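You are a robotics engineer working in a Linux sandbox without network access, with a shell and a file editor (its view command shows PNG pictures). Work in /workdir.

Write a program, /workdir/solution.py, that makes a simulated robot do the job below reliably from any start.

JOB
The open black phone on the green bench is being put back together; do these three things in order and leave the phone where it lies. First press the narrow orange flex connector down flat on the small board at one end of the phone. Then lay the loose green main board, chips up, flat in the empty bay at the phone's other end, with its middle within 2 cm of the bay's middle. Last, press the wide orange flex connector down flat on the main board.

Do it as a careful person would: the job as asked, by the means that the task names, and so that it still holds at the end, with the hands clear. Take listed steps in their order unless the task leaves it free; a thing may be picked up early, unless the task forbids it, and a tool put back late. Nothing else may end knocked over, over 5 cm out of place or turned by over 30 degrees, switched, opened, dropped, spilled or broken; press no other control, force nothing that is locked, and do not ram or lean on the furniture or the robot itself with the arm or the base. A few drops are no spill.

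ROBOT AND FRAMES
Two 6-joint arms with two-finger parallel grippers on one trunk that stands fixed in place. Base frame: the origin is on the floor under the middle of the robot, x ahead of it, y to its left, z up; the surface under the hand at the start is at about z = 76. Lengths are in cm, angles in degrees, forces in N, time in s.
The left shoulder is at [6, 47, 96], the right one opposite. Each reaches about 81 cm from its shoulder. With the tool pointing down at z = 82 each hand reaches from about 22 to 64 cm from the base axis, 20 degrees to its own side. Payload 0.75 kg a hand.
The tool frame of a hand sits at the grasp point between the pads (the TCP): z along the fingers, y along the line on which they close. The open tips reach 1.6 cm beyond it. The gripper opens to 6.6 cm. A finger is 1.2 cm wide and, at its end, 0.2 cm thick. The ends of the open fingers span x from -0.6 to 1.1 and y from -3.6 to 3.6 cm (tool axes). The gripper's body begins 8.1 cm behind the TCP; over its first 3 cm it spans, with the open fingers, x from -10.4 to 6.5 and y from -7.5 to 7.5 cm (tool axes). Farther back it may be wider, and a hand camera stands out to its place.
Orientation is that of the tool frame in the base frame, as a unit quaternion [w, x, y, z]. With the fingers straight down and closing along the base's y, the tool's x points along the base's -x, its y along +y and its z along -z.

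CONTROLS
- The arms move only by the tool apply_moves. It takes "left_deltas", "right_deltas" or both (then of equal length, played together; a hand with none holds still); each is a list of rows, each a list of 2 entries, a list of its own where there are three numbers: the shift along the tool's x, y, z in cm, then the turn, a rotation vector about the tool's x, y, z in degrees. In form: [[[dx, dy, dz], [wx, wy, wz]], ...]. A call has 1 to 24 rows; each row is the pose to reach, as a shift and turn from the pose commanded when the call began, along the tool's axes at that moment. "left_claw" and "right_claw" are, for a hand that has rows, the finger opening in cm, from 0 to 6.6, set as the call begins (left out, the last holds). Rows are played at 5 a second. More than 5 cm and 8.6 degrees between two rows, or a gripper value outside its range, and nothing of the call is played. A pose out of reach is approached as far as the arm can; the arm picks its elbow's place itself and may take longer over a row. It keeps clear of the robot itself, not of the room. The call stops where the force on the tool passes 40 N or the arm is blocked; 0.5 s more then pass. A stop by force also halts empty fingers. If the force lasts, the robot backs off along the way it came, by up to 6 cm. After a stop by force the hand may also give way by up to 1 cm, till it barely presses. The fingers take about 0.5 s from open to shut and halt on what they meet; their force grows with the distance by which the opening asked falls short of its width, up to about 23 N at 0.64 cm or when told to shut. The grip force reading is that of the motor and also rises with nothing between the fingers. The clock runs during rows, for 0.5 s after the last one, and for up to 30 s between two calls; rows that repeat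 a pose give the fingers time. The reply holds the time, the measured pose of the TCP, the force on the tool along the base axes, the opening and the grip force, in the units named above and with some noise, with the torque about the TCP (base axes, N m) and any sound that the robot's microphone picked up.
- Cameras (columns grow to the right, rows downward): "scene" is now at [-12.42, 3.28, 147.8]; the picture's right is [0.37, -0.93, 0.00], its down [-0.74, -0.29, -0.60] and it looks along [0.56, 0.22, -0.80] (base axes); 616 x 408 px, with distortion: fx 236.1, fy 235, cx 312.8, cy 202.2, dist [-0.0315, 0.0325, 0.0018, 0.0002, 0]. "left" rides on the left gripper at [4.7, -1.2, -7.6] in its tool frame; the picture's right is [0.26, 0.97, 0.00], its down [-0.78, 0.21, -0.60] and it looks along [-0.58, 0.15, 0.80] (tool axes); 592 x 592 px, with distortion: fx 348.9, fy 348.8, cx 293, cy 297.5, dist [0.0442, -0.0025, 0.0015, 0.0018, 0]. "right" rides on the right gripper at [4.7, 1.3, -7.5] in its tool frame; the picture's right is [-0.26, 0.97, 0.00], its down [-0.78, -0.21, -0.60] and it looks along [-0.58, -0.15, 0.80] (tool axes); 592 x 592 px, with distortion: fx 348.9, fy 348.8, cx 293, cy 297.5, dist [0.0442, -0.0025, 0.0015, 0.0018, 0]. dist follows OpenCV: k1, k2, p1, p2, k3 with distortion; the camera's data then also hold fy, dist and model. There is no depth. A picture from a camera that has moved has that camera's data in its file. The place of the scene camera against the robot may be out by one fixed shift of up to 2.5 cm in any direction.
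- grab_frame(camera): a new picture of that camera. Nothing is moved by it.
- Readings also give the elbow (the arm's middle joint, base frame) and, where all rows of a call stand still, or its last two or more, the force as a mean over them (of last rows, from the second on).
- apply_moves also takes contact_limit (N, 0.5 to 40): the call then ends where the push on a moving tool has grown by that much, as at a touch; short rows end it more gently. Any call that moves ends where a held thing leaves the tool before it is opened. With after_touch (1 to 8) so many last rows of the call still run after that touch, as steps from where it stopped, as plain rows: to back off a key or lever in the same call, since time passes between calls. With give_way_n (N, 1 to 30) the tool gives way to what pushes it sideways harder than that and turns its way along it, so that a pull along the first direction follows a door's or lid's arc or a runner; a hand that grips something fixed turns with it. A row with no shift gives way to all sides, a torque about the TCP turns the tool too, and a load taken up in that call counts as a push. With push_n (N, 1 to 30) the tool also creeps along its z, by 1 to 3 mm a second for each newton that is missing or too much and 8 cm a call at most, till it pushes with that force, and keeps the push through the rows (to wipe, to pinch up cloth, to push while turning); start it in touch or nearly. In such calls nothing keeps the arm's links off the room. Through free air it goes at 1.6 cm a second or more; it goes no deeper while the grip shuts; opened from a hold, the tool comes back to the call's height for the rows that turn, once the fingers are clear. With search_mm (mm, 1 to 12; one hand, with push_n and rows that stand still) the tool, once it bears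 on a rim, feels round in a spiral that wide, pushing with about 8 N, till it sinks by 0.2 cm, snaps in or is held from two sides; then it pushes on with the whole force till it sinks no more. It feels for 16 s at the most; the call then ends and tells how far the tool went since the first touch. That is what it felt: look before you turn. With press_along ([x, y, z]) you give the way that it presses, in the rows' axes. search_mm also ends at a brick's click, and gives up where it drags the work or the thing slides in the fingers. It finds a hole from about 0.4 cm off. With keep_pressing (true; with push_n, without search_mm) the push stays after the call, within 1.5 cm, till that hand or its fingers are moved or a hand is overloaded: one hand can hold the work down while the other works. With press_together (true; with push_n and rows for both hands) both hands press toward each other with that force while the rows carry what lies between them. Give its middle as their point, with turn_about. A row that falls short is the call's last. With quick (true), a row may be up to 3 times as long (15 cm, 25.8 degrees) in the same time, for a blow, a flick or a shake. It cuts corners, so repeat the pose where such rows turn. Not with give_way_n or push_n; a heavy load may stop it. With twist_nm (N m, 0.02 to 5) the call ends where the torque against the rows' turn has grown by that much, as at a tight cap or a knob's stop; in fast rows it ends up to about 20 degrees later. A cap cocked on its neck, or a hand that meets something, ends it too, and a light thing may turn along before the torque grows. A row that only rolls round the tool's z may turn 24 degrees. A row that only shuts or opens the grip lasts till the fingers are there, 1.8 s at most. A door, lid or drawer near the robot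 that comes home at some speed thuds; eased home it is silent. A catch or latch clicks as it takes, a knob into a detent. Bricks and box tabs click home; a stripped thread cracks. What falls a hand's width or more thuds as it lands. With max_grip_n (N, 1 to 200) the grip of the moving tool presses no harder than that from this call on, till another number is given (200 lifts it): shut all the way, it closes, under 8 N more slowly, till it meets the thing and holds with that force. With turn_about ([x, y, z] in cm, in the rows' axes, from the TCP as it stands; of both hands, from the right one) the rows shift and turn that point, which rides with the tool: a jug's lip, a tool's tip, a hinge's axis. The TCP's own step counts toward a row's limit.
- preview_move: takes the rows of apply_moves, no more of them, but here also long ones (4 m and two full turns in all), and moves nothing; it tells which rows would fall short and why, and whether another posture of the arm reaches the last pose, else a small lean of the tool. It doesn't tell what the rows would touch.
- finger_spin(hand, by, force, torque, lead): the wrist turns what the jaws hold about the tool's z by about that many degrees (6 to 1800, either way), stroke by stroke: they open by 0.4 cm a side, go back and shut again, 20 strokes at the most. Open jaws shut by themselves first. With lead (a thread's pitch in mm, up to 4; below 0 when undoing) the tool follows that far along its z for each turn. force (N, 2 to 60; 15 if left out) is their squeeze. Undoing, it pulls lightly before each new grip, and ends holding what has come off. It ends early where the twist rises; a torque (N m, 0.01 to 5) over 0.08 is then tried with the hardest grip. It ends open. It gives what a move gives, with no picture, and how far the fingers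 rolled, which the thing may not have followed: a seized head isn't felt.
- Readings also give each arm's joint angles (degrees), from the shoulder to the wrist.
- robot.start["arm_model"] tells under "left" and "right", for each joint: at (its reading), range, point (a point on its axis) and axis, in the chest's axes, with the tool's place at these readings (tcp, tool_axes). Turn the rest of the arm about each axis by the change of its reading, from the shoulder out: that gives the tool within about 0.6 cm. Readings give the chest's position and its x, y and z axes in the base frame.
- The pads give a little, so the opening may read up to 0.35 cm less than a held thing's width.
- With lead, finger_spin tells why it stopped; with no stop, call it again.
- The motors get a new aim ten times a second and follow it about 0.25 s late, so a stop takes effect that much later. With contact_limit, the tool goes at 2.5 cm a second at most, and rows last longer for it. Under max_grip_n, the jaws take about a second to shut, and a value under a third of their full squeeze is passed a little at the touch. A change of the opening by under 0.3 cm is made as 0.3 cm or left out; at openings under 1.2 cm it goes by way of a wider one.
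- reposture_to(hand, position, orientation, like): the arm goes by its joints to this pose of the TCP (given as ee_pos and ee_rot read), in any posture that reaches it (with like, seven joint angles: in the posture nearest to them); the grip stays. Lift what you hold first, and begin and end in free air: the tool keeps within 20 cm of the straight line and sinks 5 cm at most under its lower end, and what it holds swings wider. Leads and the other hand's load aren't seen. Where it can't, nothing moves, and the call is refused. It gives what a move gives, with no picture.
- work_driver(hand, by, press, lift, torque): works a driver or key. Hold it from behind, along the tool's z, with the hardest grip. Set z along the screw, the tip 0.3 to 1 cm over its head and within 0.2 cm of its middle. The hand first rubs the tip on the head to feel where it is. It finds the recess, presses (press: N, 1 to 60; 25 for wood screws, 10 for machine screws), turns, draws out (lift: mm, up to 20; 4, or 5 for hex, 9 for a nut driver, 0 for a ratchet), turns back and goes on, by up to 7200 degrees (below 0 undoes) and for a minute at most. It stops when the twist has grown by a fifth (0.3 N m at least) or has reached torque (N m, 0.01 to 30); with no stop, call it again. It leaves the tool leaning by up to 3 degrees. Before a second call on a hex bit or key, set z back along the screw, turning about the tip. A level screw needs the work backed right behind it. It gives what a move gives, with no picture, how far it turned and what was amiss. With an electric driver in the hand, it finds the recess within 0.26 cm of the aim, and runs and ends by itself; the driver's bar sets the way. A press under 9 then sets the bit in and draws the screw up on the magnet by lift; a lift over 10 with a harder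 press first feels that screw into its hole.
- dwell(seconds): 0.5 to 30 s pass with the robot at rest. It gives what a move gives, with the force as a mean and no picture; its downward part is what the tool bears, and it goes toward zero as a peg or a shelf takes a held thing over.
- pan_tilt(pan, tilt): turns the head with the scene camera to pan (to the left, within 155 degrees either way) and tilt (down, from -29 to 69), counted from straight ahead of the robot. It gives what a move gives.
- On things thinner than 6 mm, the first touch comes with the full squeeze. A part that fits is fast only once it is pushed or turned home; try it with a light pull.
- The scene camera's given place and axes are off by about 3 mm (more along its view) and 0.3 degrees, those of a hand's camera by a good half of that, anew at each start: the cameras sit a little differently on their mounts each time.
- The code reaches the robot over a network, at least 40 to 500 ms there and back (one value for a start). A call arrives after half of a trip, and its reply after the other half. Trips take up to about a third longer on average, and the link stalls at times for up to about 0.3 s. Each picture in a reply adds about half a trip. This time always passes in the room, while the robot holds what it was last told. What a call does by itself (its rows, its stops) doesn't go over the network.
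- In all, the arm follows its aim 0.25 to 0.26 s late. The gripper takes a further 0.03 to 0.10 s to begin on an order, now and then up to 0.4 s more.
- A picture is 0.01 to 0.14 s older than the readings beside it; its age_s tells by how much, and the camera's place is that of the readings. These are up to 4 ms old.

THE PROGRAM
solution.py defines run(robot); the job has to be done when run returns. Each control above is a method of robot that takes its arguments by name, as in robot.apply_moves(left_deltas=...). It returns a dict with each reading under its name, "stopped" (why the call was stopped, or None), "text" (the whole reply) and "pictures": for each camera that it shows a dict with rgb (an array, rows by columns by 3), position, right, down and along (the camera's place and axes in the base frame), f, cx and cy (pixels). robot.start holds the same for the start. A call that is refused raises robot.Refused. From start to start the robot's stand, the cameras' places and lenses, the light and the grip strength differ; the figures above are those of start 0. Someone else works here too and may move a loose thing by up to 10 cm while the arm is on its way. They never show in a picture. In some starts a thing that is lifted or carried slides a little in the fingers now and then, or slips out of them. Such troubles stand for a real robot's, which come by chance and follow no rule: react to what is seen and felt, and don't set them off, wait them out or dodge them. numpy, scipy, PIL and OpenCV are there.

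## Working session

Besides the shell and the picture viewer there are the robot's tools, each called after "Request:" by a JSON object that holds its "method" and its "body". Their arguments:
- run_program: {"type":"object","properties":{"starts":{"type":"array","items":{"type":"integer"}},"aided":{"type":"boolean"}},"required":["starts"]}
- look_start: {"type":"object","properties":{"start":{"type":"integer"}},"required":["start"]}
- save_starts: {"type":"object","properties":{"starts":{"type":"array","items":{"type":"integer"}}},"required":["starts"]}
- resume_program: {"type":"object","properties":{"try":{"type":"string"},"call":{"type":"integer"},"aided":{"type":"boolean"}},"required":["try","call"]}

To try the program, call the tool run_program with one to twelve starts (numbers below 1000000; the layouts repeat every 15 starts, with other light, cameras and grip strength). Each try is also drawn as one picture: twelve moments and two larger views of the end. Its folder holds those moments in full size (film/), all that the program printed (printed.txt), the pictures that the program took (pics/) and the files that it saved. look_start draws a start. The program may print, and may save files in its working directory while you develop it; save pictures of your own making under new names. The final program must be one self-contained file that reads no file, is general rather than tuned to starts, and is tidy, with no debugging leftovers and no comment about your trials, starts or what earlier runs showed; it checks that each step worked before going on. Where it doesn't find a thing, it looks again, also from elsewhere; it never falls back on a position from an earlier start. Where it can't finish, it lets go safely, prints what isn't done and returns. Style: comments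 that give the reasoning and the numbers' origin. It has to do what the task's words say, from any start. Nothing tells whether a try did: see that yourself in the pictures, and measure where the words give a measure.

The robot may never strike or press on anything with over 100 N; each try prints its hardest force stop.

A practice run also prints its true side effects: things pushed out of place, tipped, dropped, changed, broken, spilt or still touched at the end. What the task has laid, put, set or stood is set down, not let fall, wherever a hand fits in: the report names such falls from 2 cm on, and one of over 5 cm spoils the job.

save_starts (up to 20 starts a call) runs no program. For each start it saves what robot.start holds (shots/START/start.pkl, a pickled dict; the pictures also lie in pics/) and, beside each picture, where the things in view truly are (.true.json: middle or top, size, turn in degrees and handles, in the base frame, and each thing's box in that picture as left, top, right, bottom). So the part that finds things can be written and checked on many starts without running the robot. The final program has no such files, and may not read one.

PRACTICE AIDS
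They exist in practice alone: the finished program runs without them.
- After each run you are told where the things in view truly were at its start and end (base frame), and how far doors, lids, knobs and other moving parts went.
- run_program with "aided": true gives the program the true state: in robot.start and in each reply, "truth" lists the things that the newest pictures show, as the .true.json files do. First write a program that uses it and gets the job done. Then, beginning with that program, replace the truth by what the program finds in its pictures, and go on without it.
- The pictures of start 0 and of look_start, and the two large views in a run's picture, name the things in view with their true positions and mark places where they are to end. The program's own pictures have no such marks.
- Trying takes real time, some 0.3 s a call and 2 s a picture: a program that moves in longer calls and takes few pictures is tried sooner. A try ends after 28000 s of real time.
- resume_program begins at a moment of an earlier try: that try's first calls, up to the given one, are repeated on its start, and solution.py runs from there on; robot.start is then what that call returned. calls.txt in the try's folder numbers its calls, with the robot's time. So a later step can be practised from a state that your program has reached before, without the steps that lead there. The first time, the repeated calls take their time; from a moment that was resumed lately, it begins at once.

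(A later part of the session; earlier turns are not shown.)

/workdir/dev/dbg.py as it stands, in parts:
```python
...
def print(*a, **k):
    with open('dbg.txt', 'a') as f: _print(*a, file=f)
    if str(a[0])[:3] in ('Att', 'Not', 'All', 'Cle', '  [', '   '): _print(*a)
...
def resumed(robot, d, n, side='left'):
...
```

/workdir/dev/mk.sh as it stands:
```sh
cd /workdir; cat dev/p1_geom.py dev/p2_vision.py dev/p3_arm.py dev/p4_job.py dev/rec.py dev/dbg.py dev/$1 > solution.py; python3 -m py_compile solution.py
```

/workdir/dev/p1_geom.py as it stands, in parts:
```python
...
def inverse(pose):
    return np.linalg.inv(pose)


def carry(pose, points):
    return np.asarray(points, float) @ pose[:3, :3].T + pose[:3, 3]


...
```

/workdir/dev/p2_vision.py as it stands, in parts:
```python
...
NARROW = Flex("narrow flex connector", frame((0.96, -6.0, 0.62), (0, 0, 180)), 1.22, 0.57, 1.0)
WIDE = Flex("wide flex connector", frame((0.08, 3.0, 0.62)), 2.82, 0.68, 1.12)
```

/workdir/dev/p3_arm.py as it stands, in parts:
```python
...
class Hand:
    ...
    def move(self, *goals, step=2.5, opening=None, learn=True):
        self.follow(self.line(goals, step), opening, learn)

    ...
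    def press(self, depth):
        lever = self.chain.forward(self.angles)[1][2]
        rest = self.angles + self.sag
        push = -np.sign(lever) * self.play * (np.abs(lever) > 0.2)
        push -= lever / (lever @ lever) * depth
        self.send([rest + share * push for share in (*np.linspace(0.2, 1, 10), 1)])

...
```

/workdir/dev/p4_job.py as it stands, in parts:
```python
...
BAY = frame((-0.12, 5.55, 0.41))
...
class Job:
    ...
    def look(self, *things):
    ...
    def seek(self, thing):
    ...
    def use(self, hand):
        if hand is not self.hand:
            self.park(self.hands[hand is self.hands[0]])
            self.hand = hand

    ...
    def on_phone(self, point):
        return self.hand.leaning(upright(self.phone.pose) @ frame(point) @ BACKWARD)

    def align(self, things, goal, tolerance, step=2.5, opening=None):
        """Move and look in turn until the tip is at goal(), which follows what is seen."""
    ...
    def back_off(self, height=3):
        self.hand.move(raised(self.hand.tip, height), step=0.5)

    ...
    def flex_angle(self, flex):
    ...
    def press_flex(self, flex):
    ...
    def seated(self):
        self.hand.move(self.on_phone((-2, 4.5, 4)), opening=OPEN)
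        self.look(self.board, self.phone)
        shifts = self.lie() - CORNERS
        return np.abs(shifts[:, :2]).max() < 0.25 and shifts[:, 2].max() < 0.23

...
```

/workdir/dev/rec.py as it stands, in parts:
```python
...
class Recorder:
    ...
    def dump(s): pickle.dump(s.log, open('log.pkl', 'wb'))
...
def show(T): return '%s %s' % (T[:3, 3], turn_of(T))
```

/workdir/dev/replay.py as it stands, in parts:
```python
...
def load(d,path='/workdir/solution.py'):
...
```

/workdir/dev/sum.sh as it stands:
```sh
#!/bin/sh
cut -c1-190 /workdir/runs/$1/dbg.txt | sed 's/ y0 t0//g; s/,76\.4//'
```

Request:
{"method": "run_program", "body": {"starts": [7,12,13,14,15,16], "aided": true}}

```text
start 7: the program ran to its end; ended at 217 s after 163 calls; force stops 0; side effects: none; picture: runs/021_start7/film.png
truly, at the start (base frame, cm): narrow flex connector middle [44.0, -8.5, 76.8], turned to 22.0 degrees (shut 0.0, open 100.0); main board middle [42.0, 14.0, 77.4], turned -90.0 degrees; main board bay top [43.0, 3.6, 76.3], turned -89.0 degrees; wide flex connector middle [43.1, 1.7, 76.9], turned to 24.0 degrees (shut 0.0, open 100.0); ceramic soldering tile middle [42.0, 14.0, 76.6], turned -90.0 degrees; charging board middle [42.4, -9.1, 76.5], turned -90.0 degrees; open black phone middle [43.0, -2.0, 76.4], turned -90.0 degrees; alcohol dabber pot middle [53.5, 22.5, 78.6], turned -90.0 degrees; warmer dial middle [60.5, -9.5, 79.8], turned to 0.0 degrees (shut 0.0, open 270.0); flux swab middle [44.1, -31.0, 76.3], turned -4.0 degrees; opening pick middle [53.9, 30.1, 76.1], turned 10.0 degrees; warmer switch middle [61.1, -14.8, 79.8], turned to -11.0 degrees (shut -11.0, open 11.0); flux jar lid middle [55.0, -27.0, 78.8], turned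 -90.0 degrees; flux jar middle [55.0, -27.0, 77.5], turned -90.0 degrees; test button middle [64.2, 12.1, 78.0], slid to -0.0 (shut 0.0, open 0.2); screen warmer middle [68.0, -7.0, 80.5], turned -90.0 degrees
truly, at the end (base frame, cm): narrow flex connector middle [43.8, -8.6, 76.6], turned to 1.7 degrees (shut 0.0, open 100.0); main board middle [43.0, 3.7, 76.7], turned -90.0 degrees; main board bay top [43.0, 3.6, 76.3], turned -90.0 degrees; wide flex connector middle [43.1, 1.8, 76.7], turned to 3.4 degrees (shut 0.0, open 100.0); flux swab middle [44.1, -31.0, 76.3], turned -4.0 degrees; ceramic soldering tile middle [42.0, 14.0, 76.6], turned -90.0 degrees; alcohol dabber pot middle [53.5, 22.5, 78.6], turned -90.0 degrees; charging board middle [42.2, -9.1, 76.5], turned -91.0 degrees; flux jar lid middle [55.0, -27.0, 78.8], turned -90.0 degrees; flux jar middle [55.0, -27.0, 77.5], turned -90.0 degrees; screw tray middle [48.4, 44.5, 76.9], turned -90.0 degrees; open black phone middle [42.9, -2.0, 76.4], turned -91.0 degrees; warmer switch middle [61.1, -14.8, 79.8], turned to -11.0 degrees (shut -11.0, open 11.0); power key middle [46.8, -0.1, 76.4], slid to -0.0 (shut 0.0, open 0.1); warmer dial middle [60.5, -9.5, 79.8], turned to 0.0 degrees (shut 0.0, open 270.0); board brush middle [62.4, 30.3, 76.4], turned -10.0 degrees
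truly, parts that move: narrow flex connector turns from 0 (shut) to 100 (open) degrees: 22 at the start, 1 to 22 on the way, 1.7 at the end; wide flex connector turns from 0 (shut) to 100 (open) degrees: 24 at the start, 1.8 to 84.6 on the way, 3.4 at the end; warmer dial turns from 0 (shut) to 270 (open) degrees: 0 at the start, 0 to 0 on the way, 0 at the end; warmer switch turns from -11 (shut) to 11 (open) degrees: -11 at the start, -11 to -11 on the way, -11 at the end; test button slides from 0 (shut) to 2 (open) mm: -0 at the start, -0 to -0 on the way, -0 at the end; bench drawer slides from 0 (shut) to 320 (open) mm: 0 at the start, 0 to 0 on the way, 0 at the end; power key slides from 0 (shut) to 1 (open) mm: -0 at the start, -0 to -0 on the way, -0 at the end
All three steps are done.

start 12: the program ran to its end; ended at 134 s after 81 calls; force stops 0; side effects: none; picture: runs/021_start12/film.png
truly, at the start (base frame, cm): narrow flex connector middle [39.0, -8.5, 76.8], turned to 22.0 degrees (shut 0.0, open 100.0); main board middle [37.0, 14.0, 77.4], turned -90.0 degrees; main board bay top [38.0, 3.6, 76.3], turned -89.0 degrees; wide flex connector middle [38.1, 1.7, 76.9], turned to 24.0 degrees (shut 0.0, open 100.0); charging board middle [37.4, -9.1, 76.5], turned -90.0 degrees; warmer dial middle [55.5, -9.5, 79.8], turned to 0.0 degrees (shut 0.0, open 270.0); open black phone middle [38.0, -2.0, 76.4], turned -90.0 degrees; warmer switch middle [56.1, -14.8, 79.8], turned to -11.0 degrees (shut -11.0, open 11.0); power key middle [41.9, -0.1, 76.4], slid to -0.0 (shut 0.0, open 0.1); flux jar lid middle [50.0, -27.0, 78.8], turned -90.0 degrees; alcohol dabber pot middle [48.5, 22.5, 78.6], turned -90.0 degrees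; flux jar middle [50.0, -27.0, 77.5], turned -90.0 degrees; flux swab middle [39.1, -31.0, 76.3], turned -4.0 degrees; opening pick middle [48.9, 30.1, 76.1], turned 10.0 degrees; ceramic soldering tile middle [37.0, 14.0, 76.6], turned -90.0 degrees; screen warmer middle [63.0, -7.0, 80.5], turned -90.0 degrees
truly, at the end (base frame, cm): narrow flex connector middle [39.0, -8.5, 76.6], turned to 1.6 degrees (shut 0.0, open 100.0); main board middle [38.1, 3.7, 76.7], turned -92.0 degrees; main board bay top [38.1, 3.7, 76.3], turned -89.0 degrees; wide flex connector middle [38.2, 1.8, 76.6], turned to 3.2 degrees (shut 0.0, open 100.0); flux swab middle [39.1, -31.0, 76.3], turned -4.0 degrees; ceramic soldering tile middle [37.1, 13.9, 76.6], turned -90.0 degrees; flux jar lid middle [50.0, -27.0, 78.8], turned -90.0 degrees; alcohol dabber pot middle [48.5, 22.5, 78.6], turned -90.0 degrees; flux jar middle [50.0, -27.0, 77.5], turned -90.0 degrees; charging board middle [37.4, -9.0, 76.5], turned -91.0 degrees; opening pick middle [49.4, 37.0, 76.1], turned -90.0 degrees; screw tray middle [43.3, 44.6, 76.9], turned -90.0 degrees; warmer switch middle [56.1, -14.8, 79.8], turned to -11.0 degrees (shut -11.0, open 11.0); open black phone middle [38.0, -1.9, 76.4], turned -91.0 degrees; board brush middle [57.4, 30.3, 76.4], turned -10.0 degrees; warmer dial middle [55.5, -9.5, 79.8], turned to 0.0 degrees (shut 0.0, open 270.0)
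truly, parts that move: narrow flex connector turns from 0 (shut) to 100 (open) degrees: 22 at the start, 0.3 to 22 on the way, 1.6 at the end; wide flex connector turns from 0 (shut) to 100 (open) degrees: 24 at the start, 2.6 to 54.6 on the way, 3.2 at the end; warmer dial turns from 0 (shut) to 270 (open) degrees: 0 at the start, 0 to 0 on the way, 0 at the end; warmer switch turns from -11 (shut) to 11 (open) degrees: -11 at the start, -11 to -11 on the way, -11 at the end; power key slides from 0 (shut) to 1 (open) mm: -0 at the start, -0 to -0 on the way, -0 at the end; bench drawer slides from 0 (shut) to 320 (open) mm: 0 at the start, 0 to 0 on the way, 0 at the end
  [13] heard: thud
All three steps are done.

start 13: the program ran to its end; ended at 114 s after 75 calls; force stops 0; side effects: none; picture: runs/021_start13/film.png
truly, at the start (base frame, cm): narrow flex connector middle [39.0, -8.5, 76.8], turned to 22.0 degrees (shut 0.0, open 100.0); main board middle [37.0, 14.0, 77.4], turned -90.0 degrees; main board bay top [38.0, 3.6, 76.3], turned -89.0 degrees; wide flex connector middle [38.1, 1.7, 76.9], turned to 24.0 degrees (shut 0.0, open 100.0); ceramic soldering tile middle [37.0, 14.0, 76.6], turned -90.0 degrees; alcohol dabber pot middle [48.5, 22.5, 78.6], turned -90.0 degrees; charging board middle [37.4, -9.1, 76.5], turned -90.0 degrees; open black phone middle [38.0, -2.0, 76.4], turned -90.0 degrees; opening pick middle [48.9, 30.1, 76.1], turned 10.0 degrees; test button middle [59.2, 12.1, 78.0], slid to -0.0 (shut 0.0, open 0.2); warmer dial middle [55.5, -9.5, 79.8], turned to 0.0 degrees (shut 0.0, open 270.0); opening pick middle [49.8, 33.7, 76.1], turned -40.0 degrees; warmer switch middle [56.1, -14.8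, 79.8], turned to -11.0 degrees (shut -11.0, open 11.0); flux jar lid middle [50.0, -27.0, 78.8], turned -90.0 degrees; opening pick middle [49.4, 37.0, 76.1], turned -90.0 degrees; board brush middle [57.4, 30.3, 76.4], turned -10.0 degrees
truly, at the end (base frame, cm): narrow flex connector middle [39.0, -8.5, 76.6], turned to 1.5 degrees (shut 0.0, open 100.0); main board middle [38.0, 3.7, 76.7], turned -90.0 degrees; main board bay top [38.0, 3.7, 76.3], turned -89.0 degrees; wide flex connector middle [38.1, 1.8, 76.7], turned to 3.5 degrees (shut 0.0, open 100.0); flux swab middle [39.1, -31.0, 76.3], turned -4.0 degrees; ceramic soldering tile middle [37.0, 14.0, 76.6], turned -90.0 degrees; alcohol dabber pot middle [48.5, 22.5, 78.6], turned -90.0 degrees; flux jar lid middle [50.0, -27.0, 78.8], turned -90.0 degrees; flux jar middle [50.0, -27.0, 77.5], turned -90.0 degrees; opening pick middle [48.9, 30.1, 76.1], turned 10.0 degrees; charging board middle [37.4, -9.0, 76.5], turned -90.0 degrees; opening pick middle [49.4, 37.0, 76.1], turned -90.0 degrees; screw tray middle [43.3, 44.6, 76.9], turned -90.0 degrees; warmer switch middle [56.1, -14.8, 79.8], turned to -11.0 degrees (shut -11.0, open 11.0); open black phone middle [38.0, -1.9, 76.4], turned -90.0 degrees; board brush middle [57.4, 30.3, 76.4], turned -10.0 degrees
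truly, parts that move: narrow flex connector turns from 0 (shut) to 100 (open) degrees: 22 at the start, 0.6 to 22 on the way, 1.5 at the end; wide flex connector turns from 0 (shut) to 100 (open) degrees: 24 at the start, 1.9 to 51.8 on the way, 3.5 at the end; test button slides from 0 (shut) to 2 (open) mm: -0 at the start, -0 to -0 on the way, -0 at the end; warmer dial turns from 0 (shut) to 270 (open) degrees: 0 at the start, 0 to 0 on the way, 0 at the end; warmer switch turns from -11 (shut) to 11 (open) degrees: -11 at the start, -11 to -11 on the way, -11 at the end; bench drawer slides from 0 (shut) to 320 (open) mm: 0 at the start, 0 to 0 on the way, 0 at the end; power key slides from 0 (shut) to 1 (open) mm: -0 at the start, -0 to -0 on the way, -0 at the end
All three steps are done.

start 14: the program ran to its end; ended at 117 s after 79 calls; force stops 0; side effects: none; picture: runs/021_start14/film.png
truly, at the start (base frame, cm): narrow flex connector middle [39.0, -8.5, 76.8], turned to 22.0 degrees (shut 0.0, open 100.0); main board middle [37.0, 14.0, 77.4], turned -90.0 degrees; main board bay top [38.0, 3.6, 76.3], turned -89.0 degrees; wide flex connector middle [38.1, 1.7, 76.9], turned to 24.0 degrees (shut 0.0, open 100.0); charging board middle [37.4, -9.1, 76.5], turned -90.0 degrees; ceramic soldering tile middle [37.0, 14.0, 76.6], turned -90.0 degrees; flux jar lid middle [50.0, -27.0, 78.8], turned -90.0 degrees; alcohol dabber pot middle [48.5, 22.5, 78.6], turned -90.0 degrees; flux swab middle [39.1, -31.0, 76.3], turned -4.0 degrees; flux jar middle [50.0, -27.0, 77.5], turned -90.0 degrees; warmer switch middle [56.1, -14.8, 79.8], turned to -11.0 degrees (shut -11.0, open 11.0); open black phone middle [38.0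, -2.0, 76.4], turned -90.0 degrees; warmer dial middle [55.5, -9.5, 79.8], turned to 0.0 degrees (shut 0.0, open 270.0); power key middle [41.9, -0.1, 76.4], slid to -0.0 (shut 0.0, open 0.1); opening pick middle [48.9, 30.1, 76.1], turned 10.0 degrees; test button middle [59.2, 12.1, 78.0], slid to -0.0 (shut 0.0, open 0.2)
truly, at the end (base frame, cm): narrow flex connector middle [39.0, -8.7, 76.6], turned to 1.5 degrees (shut 0.0, open 100.0); main board middle [38.0, 3.5, 76.7], turned -91.0 degrees; main board bay top [38.0, 3.5, 76.3], turned -88.0 degrees; wide flex connector middle [38.1, 1.6, 76.7], turned to 6.2 degrees (shut 0.0, open 100.0); flux swab middle [39.1, -31.0, 76.3], turned -4.0 degrees; ceramic soldering tile middle [37.0, 14.0, 76.6], turned -90.0 degrees; alcohol dabber pot middle [48.5, 22.5, 78.6], turned -90.0 degrees; flux jar lid middle [50.0, -27.0, 78.8], turned -90.0 degrees; flux jar middle [50.0, -27.0, 77.5], turned -90.0 degrees; opening pick middle [48.9, 30.1, 76.1], turned 10.0 degrees; charging board middle [37.4, -9.2, 76.5], turned -90.0 degrees; opening pick middle [49.8, 33.7, 76.1], turned -40.0 degrees; opening pick middle [49.4, 37.0, 76.1], turned -90.0 degrees; screw tray middle [43.4, 44.5, 76.9], turned -90.0 degrees; warmer switch middle [56.1, -14.8, 79.8], turned to -11.0 degrees (shut -11.0, open 11.0); open black phone middle [38.0, -2.1, 76.4], turned -90.0 degrees
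truly, parts that move: narrow flex connector turns from 0 (shut) to 100 (open) degrees: 22 at the start, 0.8 to 22 on the way, 1.5 at the end; wide flex connector turns from 0 (shut) to 100 (open) degrees: 24 at the start, 6.2 to 52.6 on the way, 6.2 at the end; warmer switch turns from -11 (shut) to 11 (open) degrees: -11 at the start, -11 to -11 on the way, -11 at the end; warmer dial turns from 0 (shut) to 270 (open) degrees: 0 at the start, 0 to 0 on the way, 0 at the end; power key slides from 0 (shut) to 1 (open) mm: -0 at the start, -0 to -0 on the way, -0 at the end; test button slides from 0 (shut) to 2 (open) mm: -0 at the start, -0 to -0 on the way, -0 at the end; bench drawer slides from 0 (shut) to 320 (open) mm: 0 at the start, 0 to 0 on the way, 0 at the end
All three steps are done.

start 15: the program ran to its end; ended at 177 s after 101 calls; force stops 0; side effects: none; picture: runs/021_start15/film.png
truly, at the start (base frame, cm): narrow flex connector middle [34.0, -8.5, 76.8], turned to 22.0 degrees (shut 0.0, open 100.0); main board middle [32.0, 14.0, 77.4], turned -90.0 degrees; main board bay top [33.0, 3.6, 76.3], turned -89.0 degrees; wide flex connector middle [33.1, 1.7, 76.9], turned to 24.0 degrees (shut 0.0, open 100.0); alcohol dabber pot middle [43.5, 22.5, 78.6], turned -90.0 degrees; opening pick middle [43.9, 30.1, 76.1], turned 10.0 degrees; opening pick middle [44.8, 33.7, 76.1], turned -40.0 degrees; board brush middle [52.4, 30.3, 76.4], turned -10.0 degrees; opening pick middle [44.4, 37.0, 76.1], turned -90.0 degrees; ceramic soldering tile middle [32.0, 14.0, 76.6], turned -90.0 degrees; test button middle [54.2, 12.1, 78.0], slid to -0.0 (shut 0.0, open 0.2); cell tester middle [58.0, 15.5, 77.2], turned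 -90.0 degrees; charging board middle [32.4, -9.1, 76.5], turned -90.0 degrees; open black phone middle [33.0, -2.0, 76.4], turned -90.0 degrees; warmer dial middle [50.5, -9.5, 79.8], turned to 0.0 degrees (shut 0.0, open 270.0); screw tray middle [38.3, 44.6, 76.9], turned -90.0 degrees
truly, at the end (base frame, cm): narrow flex connector middle [33.9, -8.2, 76.6], turned to 1.6 degrees (shut 0.0, open 100.0); main board middle [32.8, 4.0, 76.7], turned -90.0 degrees; main board bay top [32.8, 3.9, 76.3], turned -88.0 degrees; wide flex connector middle [32.9, 2.1, 76.7], turned to 4.5 degrees (shut 0.0, open 100.0); flux swab middle [34.1, -31.0, 76.3], turned -4.0 degrees; flux jar lid middle [45.0, -27.0, 78.8], turned -90.0 degrees; alcohol dabber pot middle [43.5, 22.5, 78.6], turned -90.0 degrees; flux jar middle [45.0, -27.0, 77.5], turned -90.0 degrees; ceramic soldering tile middle [32.0, 14.0, 76.6], turned -90.0 degrees; opening pick middle [43.9, 30.1, 76.1], turned 10.0 degrees; opening pick middle [44.8, 33.7, 76.1], turned -40.0 degrees; opening pick middle [44.4, 37.0, 76.1], turned -90.0 degrees; charging board middle [32.3, -8.8, 76.5], turned -90.0 degrees; screw tray middle [38.3, 44.6, 76.9], turned -90.0 degrees; warmer switch middle [51.1, -14.8, 79.8], turned to -11.0 degrees (shut -11.0, open 11.0); board brush middle [52.4, 30.3, 76.4], turned -10.0 degrees
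truly, parts that move: narrow flex connector turns from 0 (shut) to 100 (open) degrees: 22 at the start, 0.6 to 22 on the way, 1.6 at the end; wide flex connector turns from 0 (shut) to 100 (open) degrees: 24 at the start, 4.5 to 63.1 on the way, 4.5 at the end; test button slides from 0 (shut) to 2 (open) mm: -0 at the start, -0 to -0 on the way, -0 at the end; warmer dial turns from 0 (shut) to 270 (open) degrees: 0 at the start, 0 to 0 on the way, 0 at the end; warmer switch turns from -11 (shut) to 11 (open) degrees: -11 at the start, -11 to -11 on the way, -11 at the end; bench drawer slides from 0 (shut) to 320 (open) mm: 0 at the start, 0 to 0 on the way, 0 at the end; power key slides from 0 (shut) to 1 (open) mm: -0 at the start, -0 to -0 on the way, -0 at the end
All three steps are done.

start 16: the program ran to its end; ended at 157 s after 109 calls; force stops 0; side effects: none; picture: runs/021_start16/film.png
truly, at the start (base frame, cm): narrow flex connector middle [44.0, -8.5, 76.8], turned to 22.0 degrees (shut 0.0, open 100.0); main board middle [42.0, 14.0, 77.4], turned -90.0 degrees; main board bay top [43.0, 3.6, 76.3], turned -89.0 degrees; wide flex connector middle [43.1, 1.7, 76.9], turned to 24.0 degrees (shut 0.0, open 100.0); ceramic soldering tile middle [42.0, 14.0, 76.6], turned -90.0 degrees; alcohol dabber pot middle [53.5, 22.5, 78.6], turned -90.0 degrees; opening pick middle [53.9, 30.1, 76.1], turned 10.0 degrees; charging board middle [42.4, -9.1, 76.5], turned -90.0 degrees; open black phone middle [43.0, -2.0, 76.4], turned -90.0 degrees; opening pick middle [54.8, 33.7, 76.1], turned -40.0 degrees; opening pick middle [54.4, 37.0, 76.1], turned -90.0 degrees; test button middle [64.2, 12.1, 78.0], slid to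 -0.0 (shut 0.0, open 0.2); screw tray middle [48.3, 44.6, 76.9], turned -90.0 degrees; board brush middle [62.4, 30.3, 76.4], turned -10.0 degrees; flux swab middle [44.1, -31.0, 76.3], turned -4.0 degrees; warmer dial middle [60.5, -9.5, 79.8], turned to 0.0 degrees (shut 0.0, open 270.0)
truly, at the end (base frame, cm): main board middle [42.9, 4.1, 76.7], turned -90.0 degrees; main board bay top [42.9, 4.1, 76.3], turned -89.0 degrees; wide flex connector middle [43.0, 2.2, 76.7], turned to 3.3 degrees (shut 0.0, open 100.0); flux swab middle [44.1, -31.0, 76.3], turned -4.0 degrees; ceramic soldering tile middle [42.0, 14.2, 76.6], turned -91.0 degrees; alcohol dabber pot middle [53.5, 22.5, 78.6], turned -90.0 degrees; charging board middle [42.2, -8.6, 76.5], turned -90.0 degrees; flux jar lid middle [55.0, -27.0, 78.8], turned -90.0 degrees; opening pick middle [53.9, 30.1, 76.1], turned 10.0 degrees; flux jar middle [55.0, -27.0, 77.5], turned -90.0 degrees; screw tray middle [48.3, 44.6, 76.9], turned -90.0 degrees; open black phone middle [42.9, -1.5, 76.4], turned -90.0 degrees; warmer switch middle [61.1, -14.8, 79.8], turned to -11.0 degrees (shut -11.0, open 11.0); power key middle [46.8, 0.4, 76.4], slid to -0.0 (shut 0.0, open 0.1); board brush middle [62.4, 30.3, 76.4], turned -10.0 degrees; insulating tape roll middle [50.1, 53.1, 76.8], turned -90.0 degrees
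truly, parts that move: narrow flex connector turns from 0 (shut) to 100 (open) degrees: 22 at the start, 0.4 to 22 on the way, 1.6 at the end; wide flex connector turns from 0 (shut) to 100 (open) degrees: 24 at the start, 2.8 to 78.3 on the way, 3.3 at the end; test button slides from 0 (shut) to 2 (open) mm: -0 at the start, -0 to -0 on the way, -0 at the end; warmer dial turns from 0 (shut) to 270 (open) degrees: 0 at the start, 0 to 0 on the way, 0 at the end; warmer switch turns from -11 (shut) to 11 (open) degrees: -11 at the start, -11 to -11 on the way, -11 at the end; bench drawer slides from 0 (shut) to 320 (open) mm: 0 at the start, 0 to 0 on the way, 0 at the end; power key slides from 0 (shut) to 1 (open) mm: -0 at the start, -0 to -0 on the way, -0 at the end
All three steps are done.
```

```bash
cd /workdir; for r in 021_start14 021_start15 020_start5 021_start13 021_start16 021_start7 021_start12; do echo $r; sh dev/sum.sh $r | grep -B3 -A2 "ANGLE wide" | cut -c1-150 ; sh dev/sum.sh $r | grep -B2 "ANGLE narr" | grep -v "4\.[0-9]*\]\|3\.[0-9]* *\]"| cut -c1-150; done
```

```text
021_start14
69 99s look miss [0.02 0.08 0.11 0.15 -0.09 0.03] | b 38.0,3.5,76.7 y-1 t0 n2 p 38.0,-2.1 w39
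72 104s look tip [0.13 3.61 0.71] | b 38.0,3.5,76.7 y-1 t2 n2 p 38.0,-2.1 w7
75 109s look tip [2.08 3.35 4.28] | b 38.0,3.5,76.7 y-1 t2 n2 p 38.0,-2.1 w6
75 109s ANGLE wide 10.3 | b 38.0,3.5,76.7 y-1 t2 n2 p 38.0,-2.1 w6
77 111s look tip [-1.99 4.61 3.95] edge [-0.09 3.3 0.35] [1.59 -0.06 -0.7 ] | b 38.0,3.5,76.7 y-1 t2 n2 p 38.0,-2.1 w6
77 111s SEATED True z [-0.06 0.06 -0.05 0.07] | b 38.0,3.5,76.7 y-1 t2 n2 p 38.0,-2.1 w6
14 30s look tip [1.04 -6.68 0.68] | b 37.0,14.0,77.4 n1 p 38.0,-2.1 w24
17 35s ANGLE narr 8.2 | b 37.0,14.0,77.4 n1 p 38.0,-2.1 w24
021_start15
92 157s look miss [-0. 0.03 0.17 0.03 0.35 0.08] | b 32.9,3.8,76.7 n2 p 33.0,-1.8 w29
95 163s look tip [0.19 3.5 0.7 ] | b 32.8,3.9,76.7 y0 t2 n2 p 32.9,-1.7 w5
98 169s look tip [2.06 3.42 4.1 ] | b 32.8,4.0,76.7 y0 t2 n2 p 32.9,-1.7 w4
98 169s ANGLE wide 10.0 | b 32.8,4.0,76.7 y0 t2 n2 p 32.9,-1.7 w4
100 171s look tip [-2.02 4.54 3.96] edge [-0.07 3.34 0.32] [2.37 -0.02 0. ] | b 32.8,4.0,76.7 y0 t2 n2 p 32.9,-1.7 w4
100 171s SEATED True z [-0.09 0.09 -0.09 0.1 ] | b 32.8,4.0,76.7 y0 t2 n2 p 32.9,-1.7 w4
20 44s look tip [1.02 -6.6 0.69] | b 32.0,14.0,77.4 n1 p 33.0,-2.0 w24
23 49s ANGLE narr 8.8 | b 32.0,14.0,77.4 n1 p 33.0,-2.0 w24
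020_start5
75 136s look miss [-0.12 0.09 0.08 -0.26 0.3 -0.21] | b 38.1,3.7,76.7 n2 p 38.1,-1.9 y-1 t0 w40
78 142s look tip [0.23 3.68 0.72] | b 38.0,3.7,76.7 y0 t2 n2 p 38.0,-1.9 y-1 t0 w6
81 148s look tip [2.17 3.16 4.25] | b 38.0,3.8,76.7 y0 t2 n2 p 38.0,-1.8 y-1 t0 w4
81 148s ANGLE wide 9.5 | b 38.0,3.8,76.7 y0 t2 n2 p 38.0,-1.8 y-1 t0 w4
83 150s look tip [-1.93 4.73 3.97] edge [-0.11 3.31 0.38] [1.18 -0.27 0.17] | b 38.0,3.8,76.7 y0 t2 n2 p 38.0,-1.8 y-1 t0 w4
83 150s SEATED True z [-0.05 0.04 -0.02 0.07] | b 38.0,3.8,76.7 y0 t2 n2 p 38.0,-1.8 y-1 t0 w4
14 36s look tip [1.04 -6.64 0.68] | b 37.0,14.0,77.4 n0 p 38.0,-2.0 w24
17 41s ANGLE narr 9.7 | b 37.0,14.0,77.4 n1 p 38.0,-2.1 w24
021_start13
65 96s look miss [0.1 -0.01 0.22 -0.27 -0.22 0.11] | b 38.0,3.6,76.7 n1 p 38.0,-2.0 w31
68 101s look tip [-0. 3.76 0.67] | b 38.0,3.7,76.6 y0 t4 n2 p 38.0,-1.9 w2
71 106s look tip [2.22 3.66 4.02] | b 38.0,3.7,76.7 y0 t3 n2 p 38.0,-1.9 w4
71 106s ANGLE wide 8.6 | b 38.0,3.7,76.7 y0 t3 n2 p 38.0,-1.9 w4
73 108s look tip [-2.17 4.5 4.05] edge [-0.07 3.31 0.31] [2.78 0.11 0.13] | b 38.0,3.7,76.7 y0 t3 n2 p 38.0,-1.9 w4
73 108s SEATED True z [-0.1 0.12 -0.11 0.11] | b 38.0,3.7,76.7 y0 t3 n2 p 38.0,-1.9 w4
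14 30s look tip [0.94 -6.62 0.71] | b 37.0,14.0,77.4 n1 p 38.0,-2.0 w24
17 35s ANGLE narr 8.6 | b 37.0,14.0,77.4 n1 p 38.0,-2.0 w24
021_start16
99 136s look miss [-0.04 0.02 -0.01 0.04 0.39 -0.02] | b 43.1,3.9,76.7 y-1 t0 n2 p 43.0,-1.7 y-1 t0 w26
102 142s look tip [0.15 3.59 0.68] | b 43.0,4.1,76.7 y0 t3 n2 p 42.9,-1.5 w3
105 147s look tip [2.05 3.72 3.69] | b 42.9,4.1,76.7 y0 t3 n2 p 42.9,-1.5 w3
105 147s ANGLE wide 8.6 | b 42.9,4.1,76.7 y0 t3 n2 p 42.9,-1.5 w3
107 149s look tip [-2.02 4.27 4.05] edge [-0.08 3.35 0.3 ] [2.86 0.07 -0.1 ] | b 42.9,4.1,76.7 y0 t3 n2 p 42.9,-1.5 w3
107 149s SEATED True z [-0.1 0.12 -0.11 0.11] | b 42.9,4.1,76.7 y0 t3 n2 p 42.9,-1.5 w3
14 33s look tip [0.93 -6.66 0.67] | b 42.0,14.0,77.4 n0 p 43.0,-1.9 w24
17 38s ANGLE narr 8.7 | b 42.0,14.0,77.4 n1 p 43.0,-1.9 w24
021_start7
153 197s look miss [-0.07 -0.07 -0.12 -0.28 -0.09 -0.06] | b 43.1,3.7,76.7 n2 p 42.9,-1.9 y-1 t0 w47
156 202s look tip [0.21 3.73 0.68] | b 43.0,3.6,76.6 y0 t4 n2 p 42.9,-2.0 y-1 t0 w2
159 207s look tip [2.26 3.66 4.25] | b 43.0,3.7,76.7 y0 t3 n2 p 42.9,-2.0 y-1 t0 w3
159 207s ANGLE wide 7.8 | b 43.0,3.7,76.7 y0 t3 n2 p 42.9,-2.0 y-1 t0 w3
161 209s look tip [-1.8 4.37 3.85] edge [-0.05 3.33 0.31] [2.86 0.05 0.67] | b 43.0,3.7,76.7 y0 t3 n2 p 42.9,-2.0 y-1 t0 w3
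161 209s SEATED True z [-0.1 0.12 -0.11 0.12] | b 43.0,3.7,76.7 y0 t3 n2 p 42.9,-2.0 y-1 t0 w3
14 35s look tip [0.83 -6.63 0.68] | b 42.0,14.0,77.4 n1 p 42.9,-2.1 w24
17 40s ANGLE narr 9.1 | b 42.0,14.0,77.4 n1 p 42.9,-2.1 w24
021_start12
71 114s look miss [-0.15 0.05 0.12 -0.5 0.2 -0.12] | b 38.1,3.6,76.7 y-2 t0 n2 p 38.0,-2.0 y-1 t0 w32
74 120s look tip [0.07 3.7 0.68] | b 38.1,3.6,76.6 y-2 t3 n2 p 38.0,-1.9 y-1 t0 w3
77 125s look tip [2.25 3.76 4.06] | b 38.1,3.7,76.7 y-2 t3 n2 p 38.0,-1.9 y-1 t0 w3
77 125s ANGLE wide 8.5 | b 38.1,3.7,76.7 y-2 t3 n2 p 38.0,-1.9 y-1 t0 w3
79 127s look tip [-2.09 4.33 3.83] edge [-0.11 3.3 0.3 ] [3.01 0.12 -1.47] | b 38.1,3.7,76.7 y-2 t3 n2 p 38.0,-1.9 y-1 t0 w3
79 127s SEATED True z [-0.1 0.14 -0.11 0.12] | b 38.1,3.7,76.7 y-2 t3 n2 p 38.0,-1.9 y-1 t0 w3
14 34s look tip [0.96 -6.73 0.69] | b 37.0,14.0,77.4 n0 p 38.0,-2.0 w24
17 39s ANGLE narr 7.8 | b 37.0,14.0,77.4 n1 p 38.0,-2.0 w24
```

```bash
cd /workdir; cat > dev/t21.py <<'E'
import sys,pickle,re,numpy as np
for d in sys.argv[1:]:
    log=pickle.load(open('/workdir/runs/%s/log.pkl'%d,'rb'))
    for l in open('/workdir/runs/%s/dbg.txt'%d):
        if 'ANGLE' in l:
            n=int(l.split()[0])-4
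            side='left' if 'left_deltas' in log[n][1] else 'right'
            print(d,l.split()[3],side,[(np.array(log[k][2][side+'_contact_force']).tolist(),log[k][2][side+'_ee_pos'][2]) for k in (n-1,n)], [t['now'] for t in log[n+1][2]['truth'] if t['name'][:4]==l.split()[3]])
E
python3 dev/t21.py 021_start14 021_start15 020_start5 021_start13 021_start16 021_start7 021_start12 020_start8
```

```text
021_start14 narr right [([-3.5, -4.2, -1.9], 78.48), ([1.4, 2.3, 12.3], 78.38)] [0.8]
021_start14 wide left [([3.0, -4.6, 0.5], 78.56), ([-1.5, 2.4, 9.8], 78.5)] [6.6]
021_start15 narr right [([6.5, 9.8, -1.7], 78.31), ([3.8, 6.8, 12.5], 78.27)] [0.6]
021_start15 wide left [([-5.4, 7.5, -0.4], 78.47), ([-6.0, 9.5, 10.3], 78.4)] [4.6]
020_start5 narr right [([9.1, 11.2, 1.7], 78.15), ([2.2, 4.5, 11.8], 78.1)] [0.5]
020_start5 wide left [([6.1, -8.5, -0.7], 78.46), ([1.7, -4.1, 9.9], 78.43)] [6.4]
021_start13 narr right [([1.4, 1.4, 0.0], 78.56), ([7.7, 8.7, 12.8], 78.45)] [0.6]
021_start13 wide left [([4.7, -8.6, 0.0], 78.21), ([-5.2, 6.5, 9.5], 78.17)] [1.9]
021_start16 narr right [([10.0, 10.2, 1.7], 78.29), ([-0.7, -1.8, 14.3], 78.28)] [0.4]
021_start16 wide left [([-10.3, 14.3, -1.3], 78.32), ([5.5, -6.4, 11.0], 78.22)] [2.8]
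021_start7 narr right [([1.5, 1.9, -0.9], 78.4), ([-1.1, -1.0, 9.2], 78.27)] [1.0]
021_start7 wide left [([4.2, -4.0, -2.0], 78.48), ([-0.6, 0.6, 8.8], 78.42)] [1.8]
021_start12 narr right [([-5.9, -7.7, -1.5], 78.37), ([10.8, 12.3, 13.3], 78.31)] [0.3]
021_start12 wide left [([-6.0, 7.6, -1.3], 78.31), ([-6.5, 8.8, 9.4], 78.26)] [2.6]
020_start8 narr right [([-9.4, -10.4, -1.1], 78.41), ([-1.4, -1.9, 12.4], 78.36)] [0.8]
020_start8 wide left [([-1.1, 1.4, -0.2], 78.33), ([-0.5, 0.1, 11.3], 78.3)] [2.0]
```

```bash
cd /workdir; sh dev/sum.sh 021_start13 | grep SEATED; cat > dev/f2.py <<'E'
def run(robot):
    job, rb = resumed(robot, '021_start13', NCALL)
    try:
        h = job.hand
        h.sag = np.array([0, -0.9, 0.6, 0, 0, 0])
        job.seek(job.phone); job.board.pose = job.phone.pose @ BAY
        def tell(s):
            print('   ', s, [(x['name'][:4], x.get('now'), x.get('foot_top_z'), x.get('tilt')) for x in rb.last['truth'] if x['name'] in ('main board', 'wide flex connector')])
        def seat():
            job.seated(); b = inverse(job.phone.pose) @ job.board.pose; tell('board ' + show(b))
        seat()
        for depth in (1.0, 2.5):
            job.align([job.phone], lambda: job.on_phone((-0.1, 5.55, 1.9)), 0.4, opening=0)
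            job.align([job.phone], lambda: job.on_phone((-0.1, 5.55, 1.1)), (0.15, 0.12, 0.25), step=0.4)
            h.move(job.on_phone((-0.1, 5.55, 0.6)), step=0.2, learn=False); h.press(depth); print('   ', rb.last['left_contact_force']); job.look(job.phone)
            tell('pressed %s' % (inverse(job.phone.pose) @ h.tip)[:3, 3])
            job.back_off(); seat()
    finally: rb.dump()
E
N=$(sh dev/sum.sh 021_start13 | grep -m1 SEATED | cut -d' ' -f1); echo $N; sed -i "s/NCALL/$N/" dev/f2.py; sh dev/mk.sh f2.py
```

```text
59 89s SEATED True z [0.01 0. -0.01 -0.01] | b 38.0,3.5,76.7 n1 p 38.0,-2.1 w52
73 108s SEATED True z [-0.1 0.12 -0.11 0.11] | b 38.0,3.7,76.7 y0 t3 n2 p 38.0,-1.9 w4
59
```

Request:
{"method": "resume_program", "body": {"try": "021_start13", "call": 59, "aided": true}}

```text
start 13: the program ran to its end; ended at 127 s after 27 calls; force stops 0; side effects: none; picture: runs/022_start13/film.png
truly, at the start (base frame, cm): narrow flex connector middle [39.0, -8.5, 76.8], turned to 22.0 degrees (shut 0.0, open 100.0); main board middle [37.0, 14.0, 77.4], turned -90.0 degrees; main board bay top [38.0, 3.6, 76.3], turned -89.0 degrees; wide flex connector middle [38.1, 1.7, 76.9], turned to 24.0 degrees (shut 0.0, open 100.0); ceramic soldering tile middle [37.0, 14.0, 76.6], turned -90.0 degrees; alcohol dabber pot middle [48.5, 22.5, 78.6], turned -90.0 degrees; charging board middle [37.4, -9.1, 76.5], turned -90.0 degrees; open black phone middle [38.0, -2.0, 76.4], turned -90.0 degrees; opening pick middle [48.9, 30.1, 76.1], turned 10.0 degrees; test button middle [59.2, 12.1, 78.0], slid to -0.0 (shut 0.0, open 0.2); warmer dial middle [55.5, -9.5, 79.8], turned to 0.0 degrees (shut 0.0, open 270.0); opening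 pick middle [49.8, 33.7, 76.1], turned -40.0 degrees; warmer switch middle [56.1, -14.8, 79.8], turned to -11.0 degrees (shut -11.0, open 11.0); flux jar lid middle [50.0, -27.0, 78.8], turned -90.0 degrees; opening pick middle [49.4, 37.0, 76.1], turned -90.0 degrees; board brush middle [57.4, 30.3, 76.4], turned -10.0 degrees
truly, at the end (base frame, cm): narrow flex connector middle [39.0, -8.7, 76.6], turned to 1.6 degrees (shut 0.0, open 100.0); main board middle [38.1, 3.5, 76.5], turned -90.0 degrees; main board bay top [38.1, 3.5, 76.3], turned -89.0 degrees; wide flex connector middle [38.2, 1.3, 77.1], turned to 51.8 degrees (shut 0.0, open 100.0); open black phone middle [38.0, -2.1, 76.4], turned -90.0 degrees; power key middle [41.9, -0.3, 76.4], slid to -0.0 (shut 0.0, open 0.1); ceramic soldering tile middle [37.0, 14.0, 76.6], turned -90.0 degrees; charging board middle [37.4, -9.3, 76.5], turned -90.0 degrees; bench drawer middle [46.3, -4.2, 65.9], slid to 0.0 (shut 0.0, open 32.0); warmer dial middle [55.5, -9.5, 79.8], turned to 0.0 degrees (shut 0.0, open 270.0); flux swab middle [39.1, -31.0, 76.3], turned -4.0 degrees; alcohol dabber pot middle [48.5, 22.5, 78.6], turned -90.0 degrees; flux jar lid middle [50.0, -27.0, 78.8], turned -90.0 degrees; warmer switch middle [56.1, -14.8, 79.8], turned to -11.0 degrees (shut -11.0, open 11.0); flux jar middle [50.0, -27.0, 77.5], turned -90.0 degrees; screen warmer middle [63.0, -7.0, 80.5], turned -90.0 degrees
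truly, parts that move: narrow flex connector turns from 0 (shut) to 100 (open) degrees: 22 at the start, 0.6 to 22 on the way, 1.6 at the end; wide flex connector turns from 0 (shut) to 100 (open) degrees: 24 at the start, 24 to 51.8 on the way, 51.8 at the end; test button slides from 0 (shut) to 2 (open) mm: -0 at the start, -0 to -0 on the way, -0 at the end; warmer dial turns from 0 (shut) to 270 (open) degrees: 0 at the start, 0 to 0 on the way, 0 at the end; warmer switch turns from -11 (shut) to 11 (open) degrees: -11 at the start, -11 to -11 on the way, -11 at the end; bench drawer slides from 0 (shut) to 320 (open) mm: 0 at the start, 0 to 0 on the way, 0 at the end; power key slides from 0 (shut) to 1 (open) mm: -0 at the start, -0 to -0 on the way, -0 at the end
    board [-0.08  5.55  0.4 ] [-0.1   0.28  0.15] [('main', None, [76.5, 76.8], 0), ('wide', 51.8, None, None)]
    [-8.4, 10.4, 10.9]
    pressed [-0.16  5.65  0.75] [('main', None, [76.4, 76.8], 0), ('wide', 51.8, None, None)]
    board [-0.09  5.56  0.41] [-0.09  0.22  0.14] [('main', None, [76.5, 76.8], 0), ('wide', 51.8, None, None)]
  [82] heard: snap
    [7.4, -11.0, 22.4]
    pressed [-0.12  5.58  0.64] [('main', None, [76.3, 76.7], 0), ('wide', 51.8, None, None)]
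    board [-0.08  5.55  0.28] [0.   0.31 0.12] [('main', None, [76.4, 76.7], 0), ('wide', 51.8, None, None)]
```

```bash
cd /workdir; tail -3 runs/022_start13/calls.txt; python3 - <<'E'
import pickle
log=pickle.load(open('/workdir/runs/022_start13/log.pkl','rb'))
print(len(log)); r=log[82][2]; print({k:v for k,v in r.items() if k not in('truth','pictures','text')}); print(r['text'][:300])
E
cat > dev/f2.py <<'E'
def run(robot):
    job, rb = resumed(robot, '022_start13', 86)
    try:
        def tell(s):
            print('   ', s, [(x['name'][:4], x.get('now'), x.get('foot_top_z'), x.get('tilt')) for x in rb.last['truth'] if x['name'] in ('main board', 'wide flex connector', 'narrow flex connector')])
        for flex in (WIDE, NARROW):
            job.use(job.hands[flex is NARROW]); h = job.hand
            h.sag = np.array([0, -0.9, 0.6, 0, 0, 0])
            job.seek(job.phone); job.board.pose = job.phone.pose @ BAY
            def over(length, height): return job.on_phone(carry(flex.hinge, (0, length, height)))
            aim = 0.62 * flex.length
            if flex is WIDE:
                job.press_flex(flex); tell('after usual press')
                job.seated(); tell('board ' + show(inverse(job.phone.pose) @ job.board.pose))
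            job.align([job.phone], lambda: over(aim, 2), 0.4, opening=0)
            job.align([job.phone], lambda: over(aim, 0.6), (0.2, 0.12, 0.3), step=0.4)
            h.move(over(aim, -0.05), step=0.2, learn=False); h.press(2.7); print('   ', rb.last[h.side + '_contact_force']); job.look(job.phone); tell('pressed')
            job.back_off(); print('    angle', job.flex_angle(flex)); tell('released')
    finally: rb.dump()
E
sh dev/mk.sh f2.py
```

```text
84 125.1 s apply_moves
85 126.7 s apply_moves
86 126.7 s grab_frame
87
{'stopped': None, 'clock': 121.7, 'left_ee_pos': [37.77, 3.86, 78.18], 'left_ee_rot': [-0.008, 1.0, 0.008, -0.007], 'left_contact_force': [7.4, -11.0, 22.4], 'left_wrist_torque': [0.2, 0.14, 0.01], 'left_grip_width': 0.0, 'left_gripper_force': 20.7, 'left_joint angles': [53.6, 49.9, 0.0, 64.9, 0.1, 66.4, -125.6], 'left_elbow': [21.92, 25.41, 110.8], 'right_ee_pos': [31.37, -26.67, 98.15], 'right_ee_rot': [-0.028, 1.0, 0.001, -0.009], 'right_contact_force': [0.1, 0.8, -0.1], 'right_wrist_torque': [0.01, 0.0, -0.05], 'right_grip_width': 6.59, 'right_gripper_force': 0.0, 'right_joint angles': [36.8, -5.1, 0.0, 111.1, 3.3, 72.8, -144.3], 'right_elbow': [8.59, -45.01, 126.41], "left joints allow a turn about the tool's z of": [50.0, -300.0], 'chest position': [-0.01, -0.02, 96.01], 'chest axes': [[1.0, 0.0, 0.0002], [0.0, 1.0, 0.0001], [-0.0002, -0.0001, 1.0]], 'head pan, tilt': [-8.2, 43.8], 'heard': 'snap'}
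clock: 121.7
left_ee_pos: [37.77, 3.86, 78.18]
left_ee_rot: [-0.008, 1.0, 0.008, -0.007]
left_contact_force: [7.4, -11.0, 22.4]
left_wrist_torque: [0.2, 0.14, 0.01]
left_grip_width: 0.0
left_gripper_force: 20.7
left_joint angles: [53.6, 49.9, 0.0, 64.9, 0.1, 66.4, -125.6]
left_elbow: [21.92, 25.41, 
```

Request:
{"method": "resume_program", "body": {"try": "022_start13", "call": 86, "aided": true}}

```text
start 13: the program ran to its end; ended at 195 s after 43 calls; force stops 0; side effects: none; picture: runs/023_start13/film.png
truly, at the start (base frame, cm): narrow flex connector middle [39.0, -8.5, 76.8], turned to 22.0 degrees (shut 0.0, open 100.0); main board middle [37.0, 14.0, 77.4], turned -90.0 degrees; main board bay top [38.0, 3.6, 76.3], turned -89.0 degrees; wide flex connector middle [38.1, 1.7, 76.9], turned to 24.0 degrees (shut 0.0, open 100.0); ceramic soldering tile middle [37.0, 14.0, 76.6], turned -90.0 degrees; alcohol dabber pot middle [48.5, 22.5, 78.6], turned -90.0 degrees; charging board middle [37.4, -9.1, 76.5], turned -90.0 degrees; open black phone middle [38.0, -2.0, 76.4], turned -90.0 degrees; opening pick middle [48.9, 30.1, 76.1], turned 10.0 degrees; test button middle [59.2, 12.1, 78.0], slid to -0.0 (shut 0.0, open 0.2); warmer dial middle [55.5, -9.5, 79.8], turned to 0.0 degrees (shut 0.0, open 270.0); opening pick middle [49.8, 33.7, 76.1], turned -40.0 degrees; warmer switch middle [56.1, -14.8, 79.8], turned to -11.0 degrees (shut -11.0, open 11.0); flux jar lid middle [50.0, -27.0, 78.8], turned -90.0 degrees; opening pick middle [49.4, 37.0, 76.1], turned -90.0 degrees; board brush middle [57.4, 30.3, 76.4], turned -10.0 degrees
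truly, at the end (base frame, cm): narrow flex connector middle [39.0, -8.6, 76.6], turned to 1.4 degrees (shut 0.0, open 100.0); main board middle [38.0, 3.6, 76.5], turned -90.0 degrees; main board bay top [38.0, 3.6, 76.3], turned -89.0 degrees; wide flex connector middle [38.1, 1.7, 76.6], turned to 1.3 degrees (shut 0.0, open 100.0); charging board middle [37.4, -9.1, 76.5], turned -90.0 degrees; open black phone middle [38.0, -2.0, 76.4], turned -90.0 degrees; power key middle [41.9, -0.1, 76.4], slid to -0.0 (shut 0.0, open 0.1); bench drawer middle [46.3, -4.2, 65.9], slid to 0.0 (shut 0.0, open 32.0); flux jar lid middle [50.0, -27.0, 78.8], turned -90.0 degrees; flux jar middle [50.0, -27.0, 77.5], turned -90.0 degrees; screen warmer middle [63.0, -7.0, 80.5], turned -90.0 degrees; ceramic soldering tile middle [37.0, 14.0, 76.6], turned -90.0 degrees; flux swab middle [39.1, -31.0, 76.3], turned -4.0 degrees; alcohol dabber pot middle [48.5, 22.5, 78.6], turned -90.0 degrees; opening pick middle [48.9, 30.1, 76.1], turned 10.0 degrees; opening pick middle [49.4, 37.0, 76.1], turned -90.0 degrees
truly, parts that move: narrow flex connector turns from 0 (shut) to 100 (open) degrees: 22 at the start, 0.1 to 22 on the way, 1.4 at the end; wide flex connector turns from 0 (shut) to 100 (open) degrees: 24 at the start, 1.1 to 51.8 on the way, 1.3 at the end; test button slides from 0 (shut) to 2 (open) mm: -0 at the start, -0 to -0 on the way, -0 at the end; warmer dial turns from 0 (shut) to 270 (open) degrees: 0 at the start, 0 to 0 on the way, 0 at the end; warmer switch turns from -11 (shut) to 11 (open) degrees: -11 at the start, -11 to -11 on the way, -11 at the end; power key slides from 0 (shut) to 1 (open) mm: -0 at the start, -0 to -0 on the way, -0 at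 the end; bench drawer slides from 0 (shut) to 320 (open) mm: 0 at the start, 0 to 0 on the way, 0 at the end
    after usual press [('narr', 1.6, None, None), ('main', None, [76.4, 76.7], 0), ('wide', 1.2, None, None)]
    board [-0.08  5.55  0.29] [-0.01  0.16  0.12] [('narr', 1.6, None, None), ('main', None, [76.4, 76.7], 0), ('wide', 1.2, None, None)]
    [11.4, -17.7, 22.6]
    pressed [('narr', 1.6, None, None), ('main', None, [76.4, 76.7], 0), ('wide', 1.1, None, None)]
    angle 6.741283826225175
    released [('narr', 1.6, None, None), ('main', None, [76.4, 76.7], 0), ('wide', 1.2, None, None)]
    [13.3, 14.9, 25.0]
    pressed [('narr', 0.1, None, None), ('main', None, [76.4, 76.7], 0), ('wide', 1.3, None, None)]
    angle 8.225203814594144
    released [('narr', 1.4, None, None), ('main', None, [76.4, 76.7], 0), ('wide', 1.3, None, None)]
```

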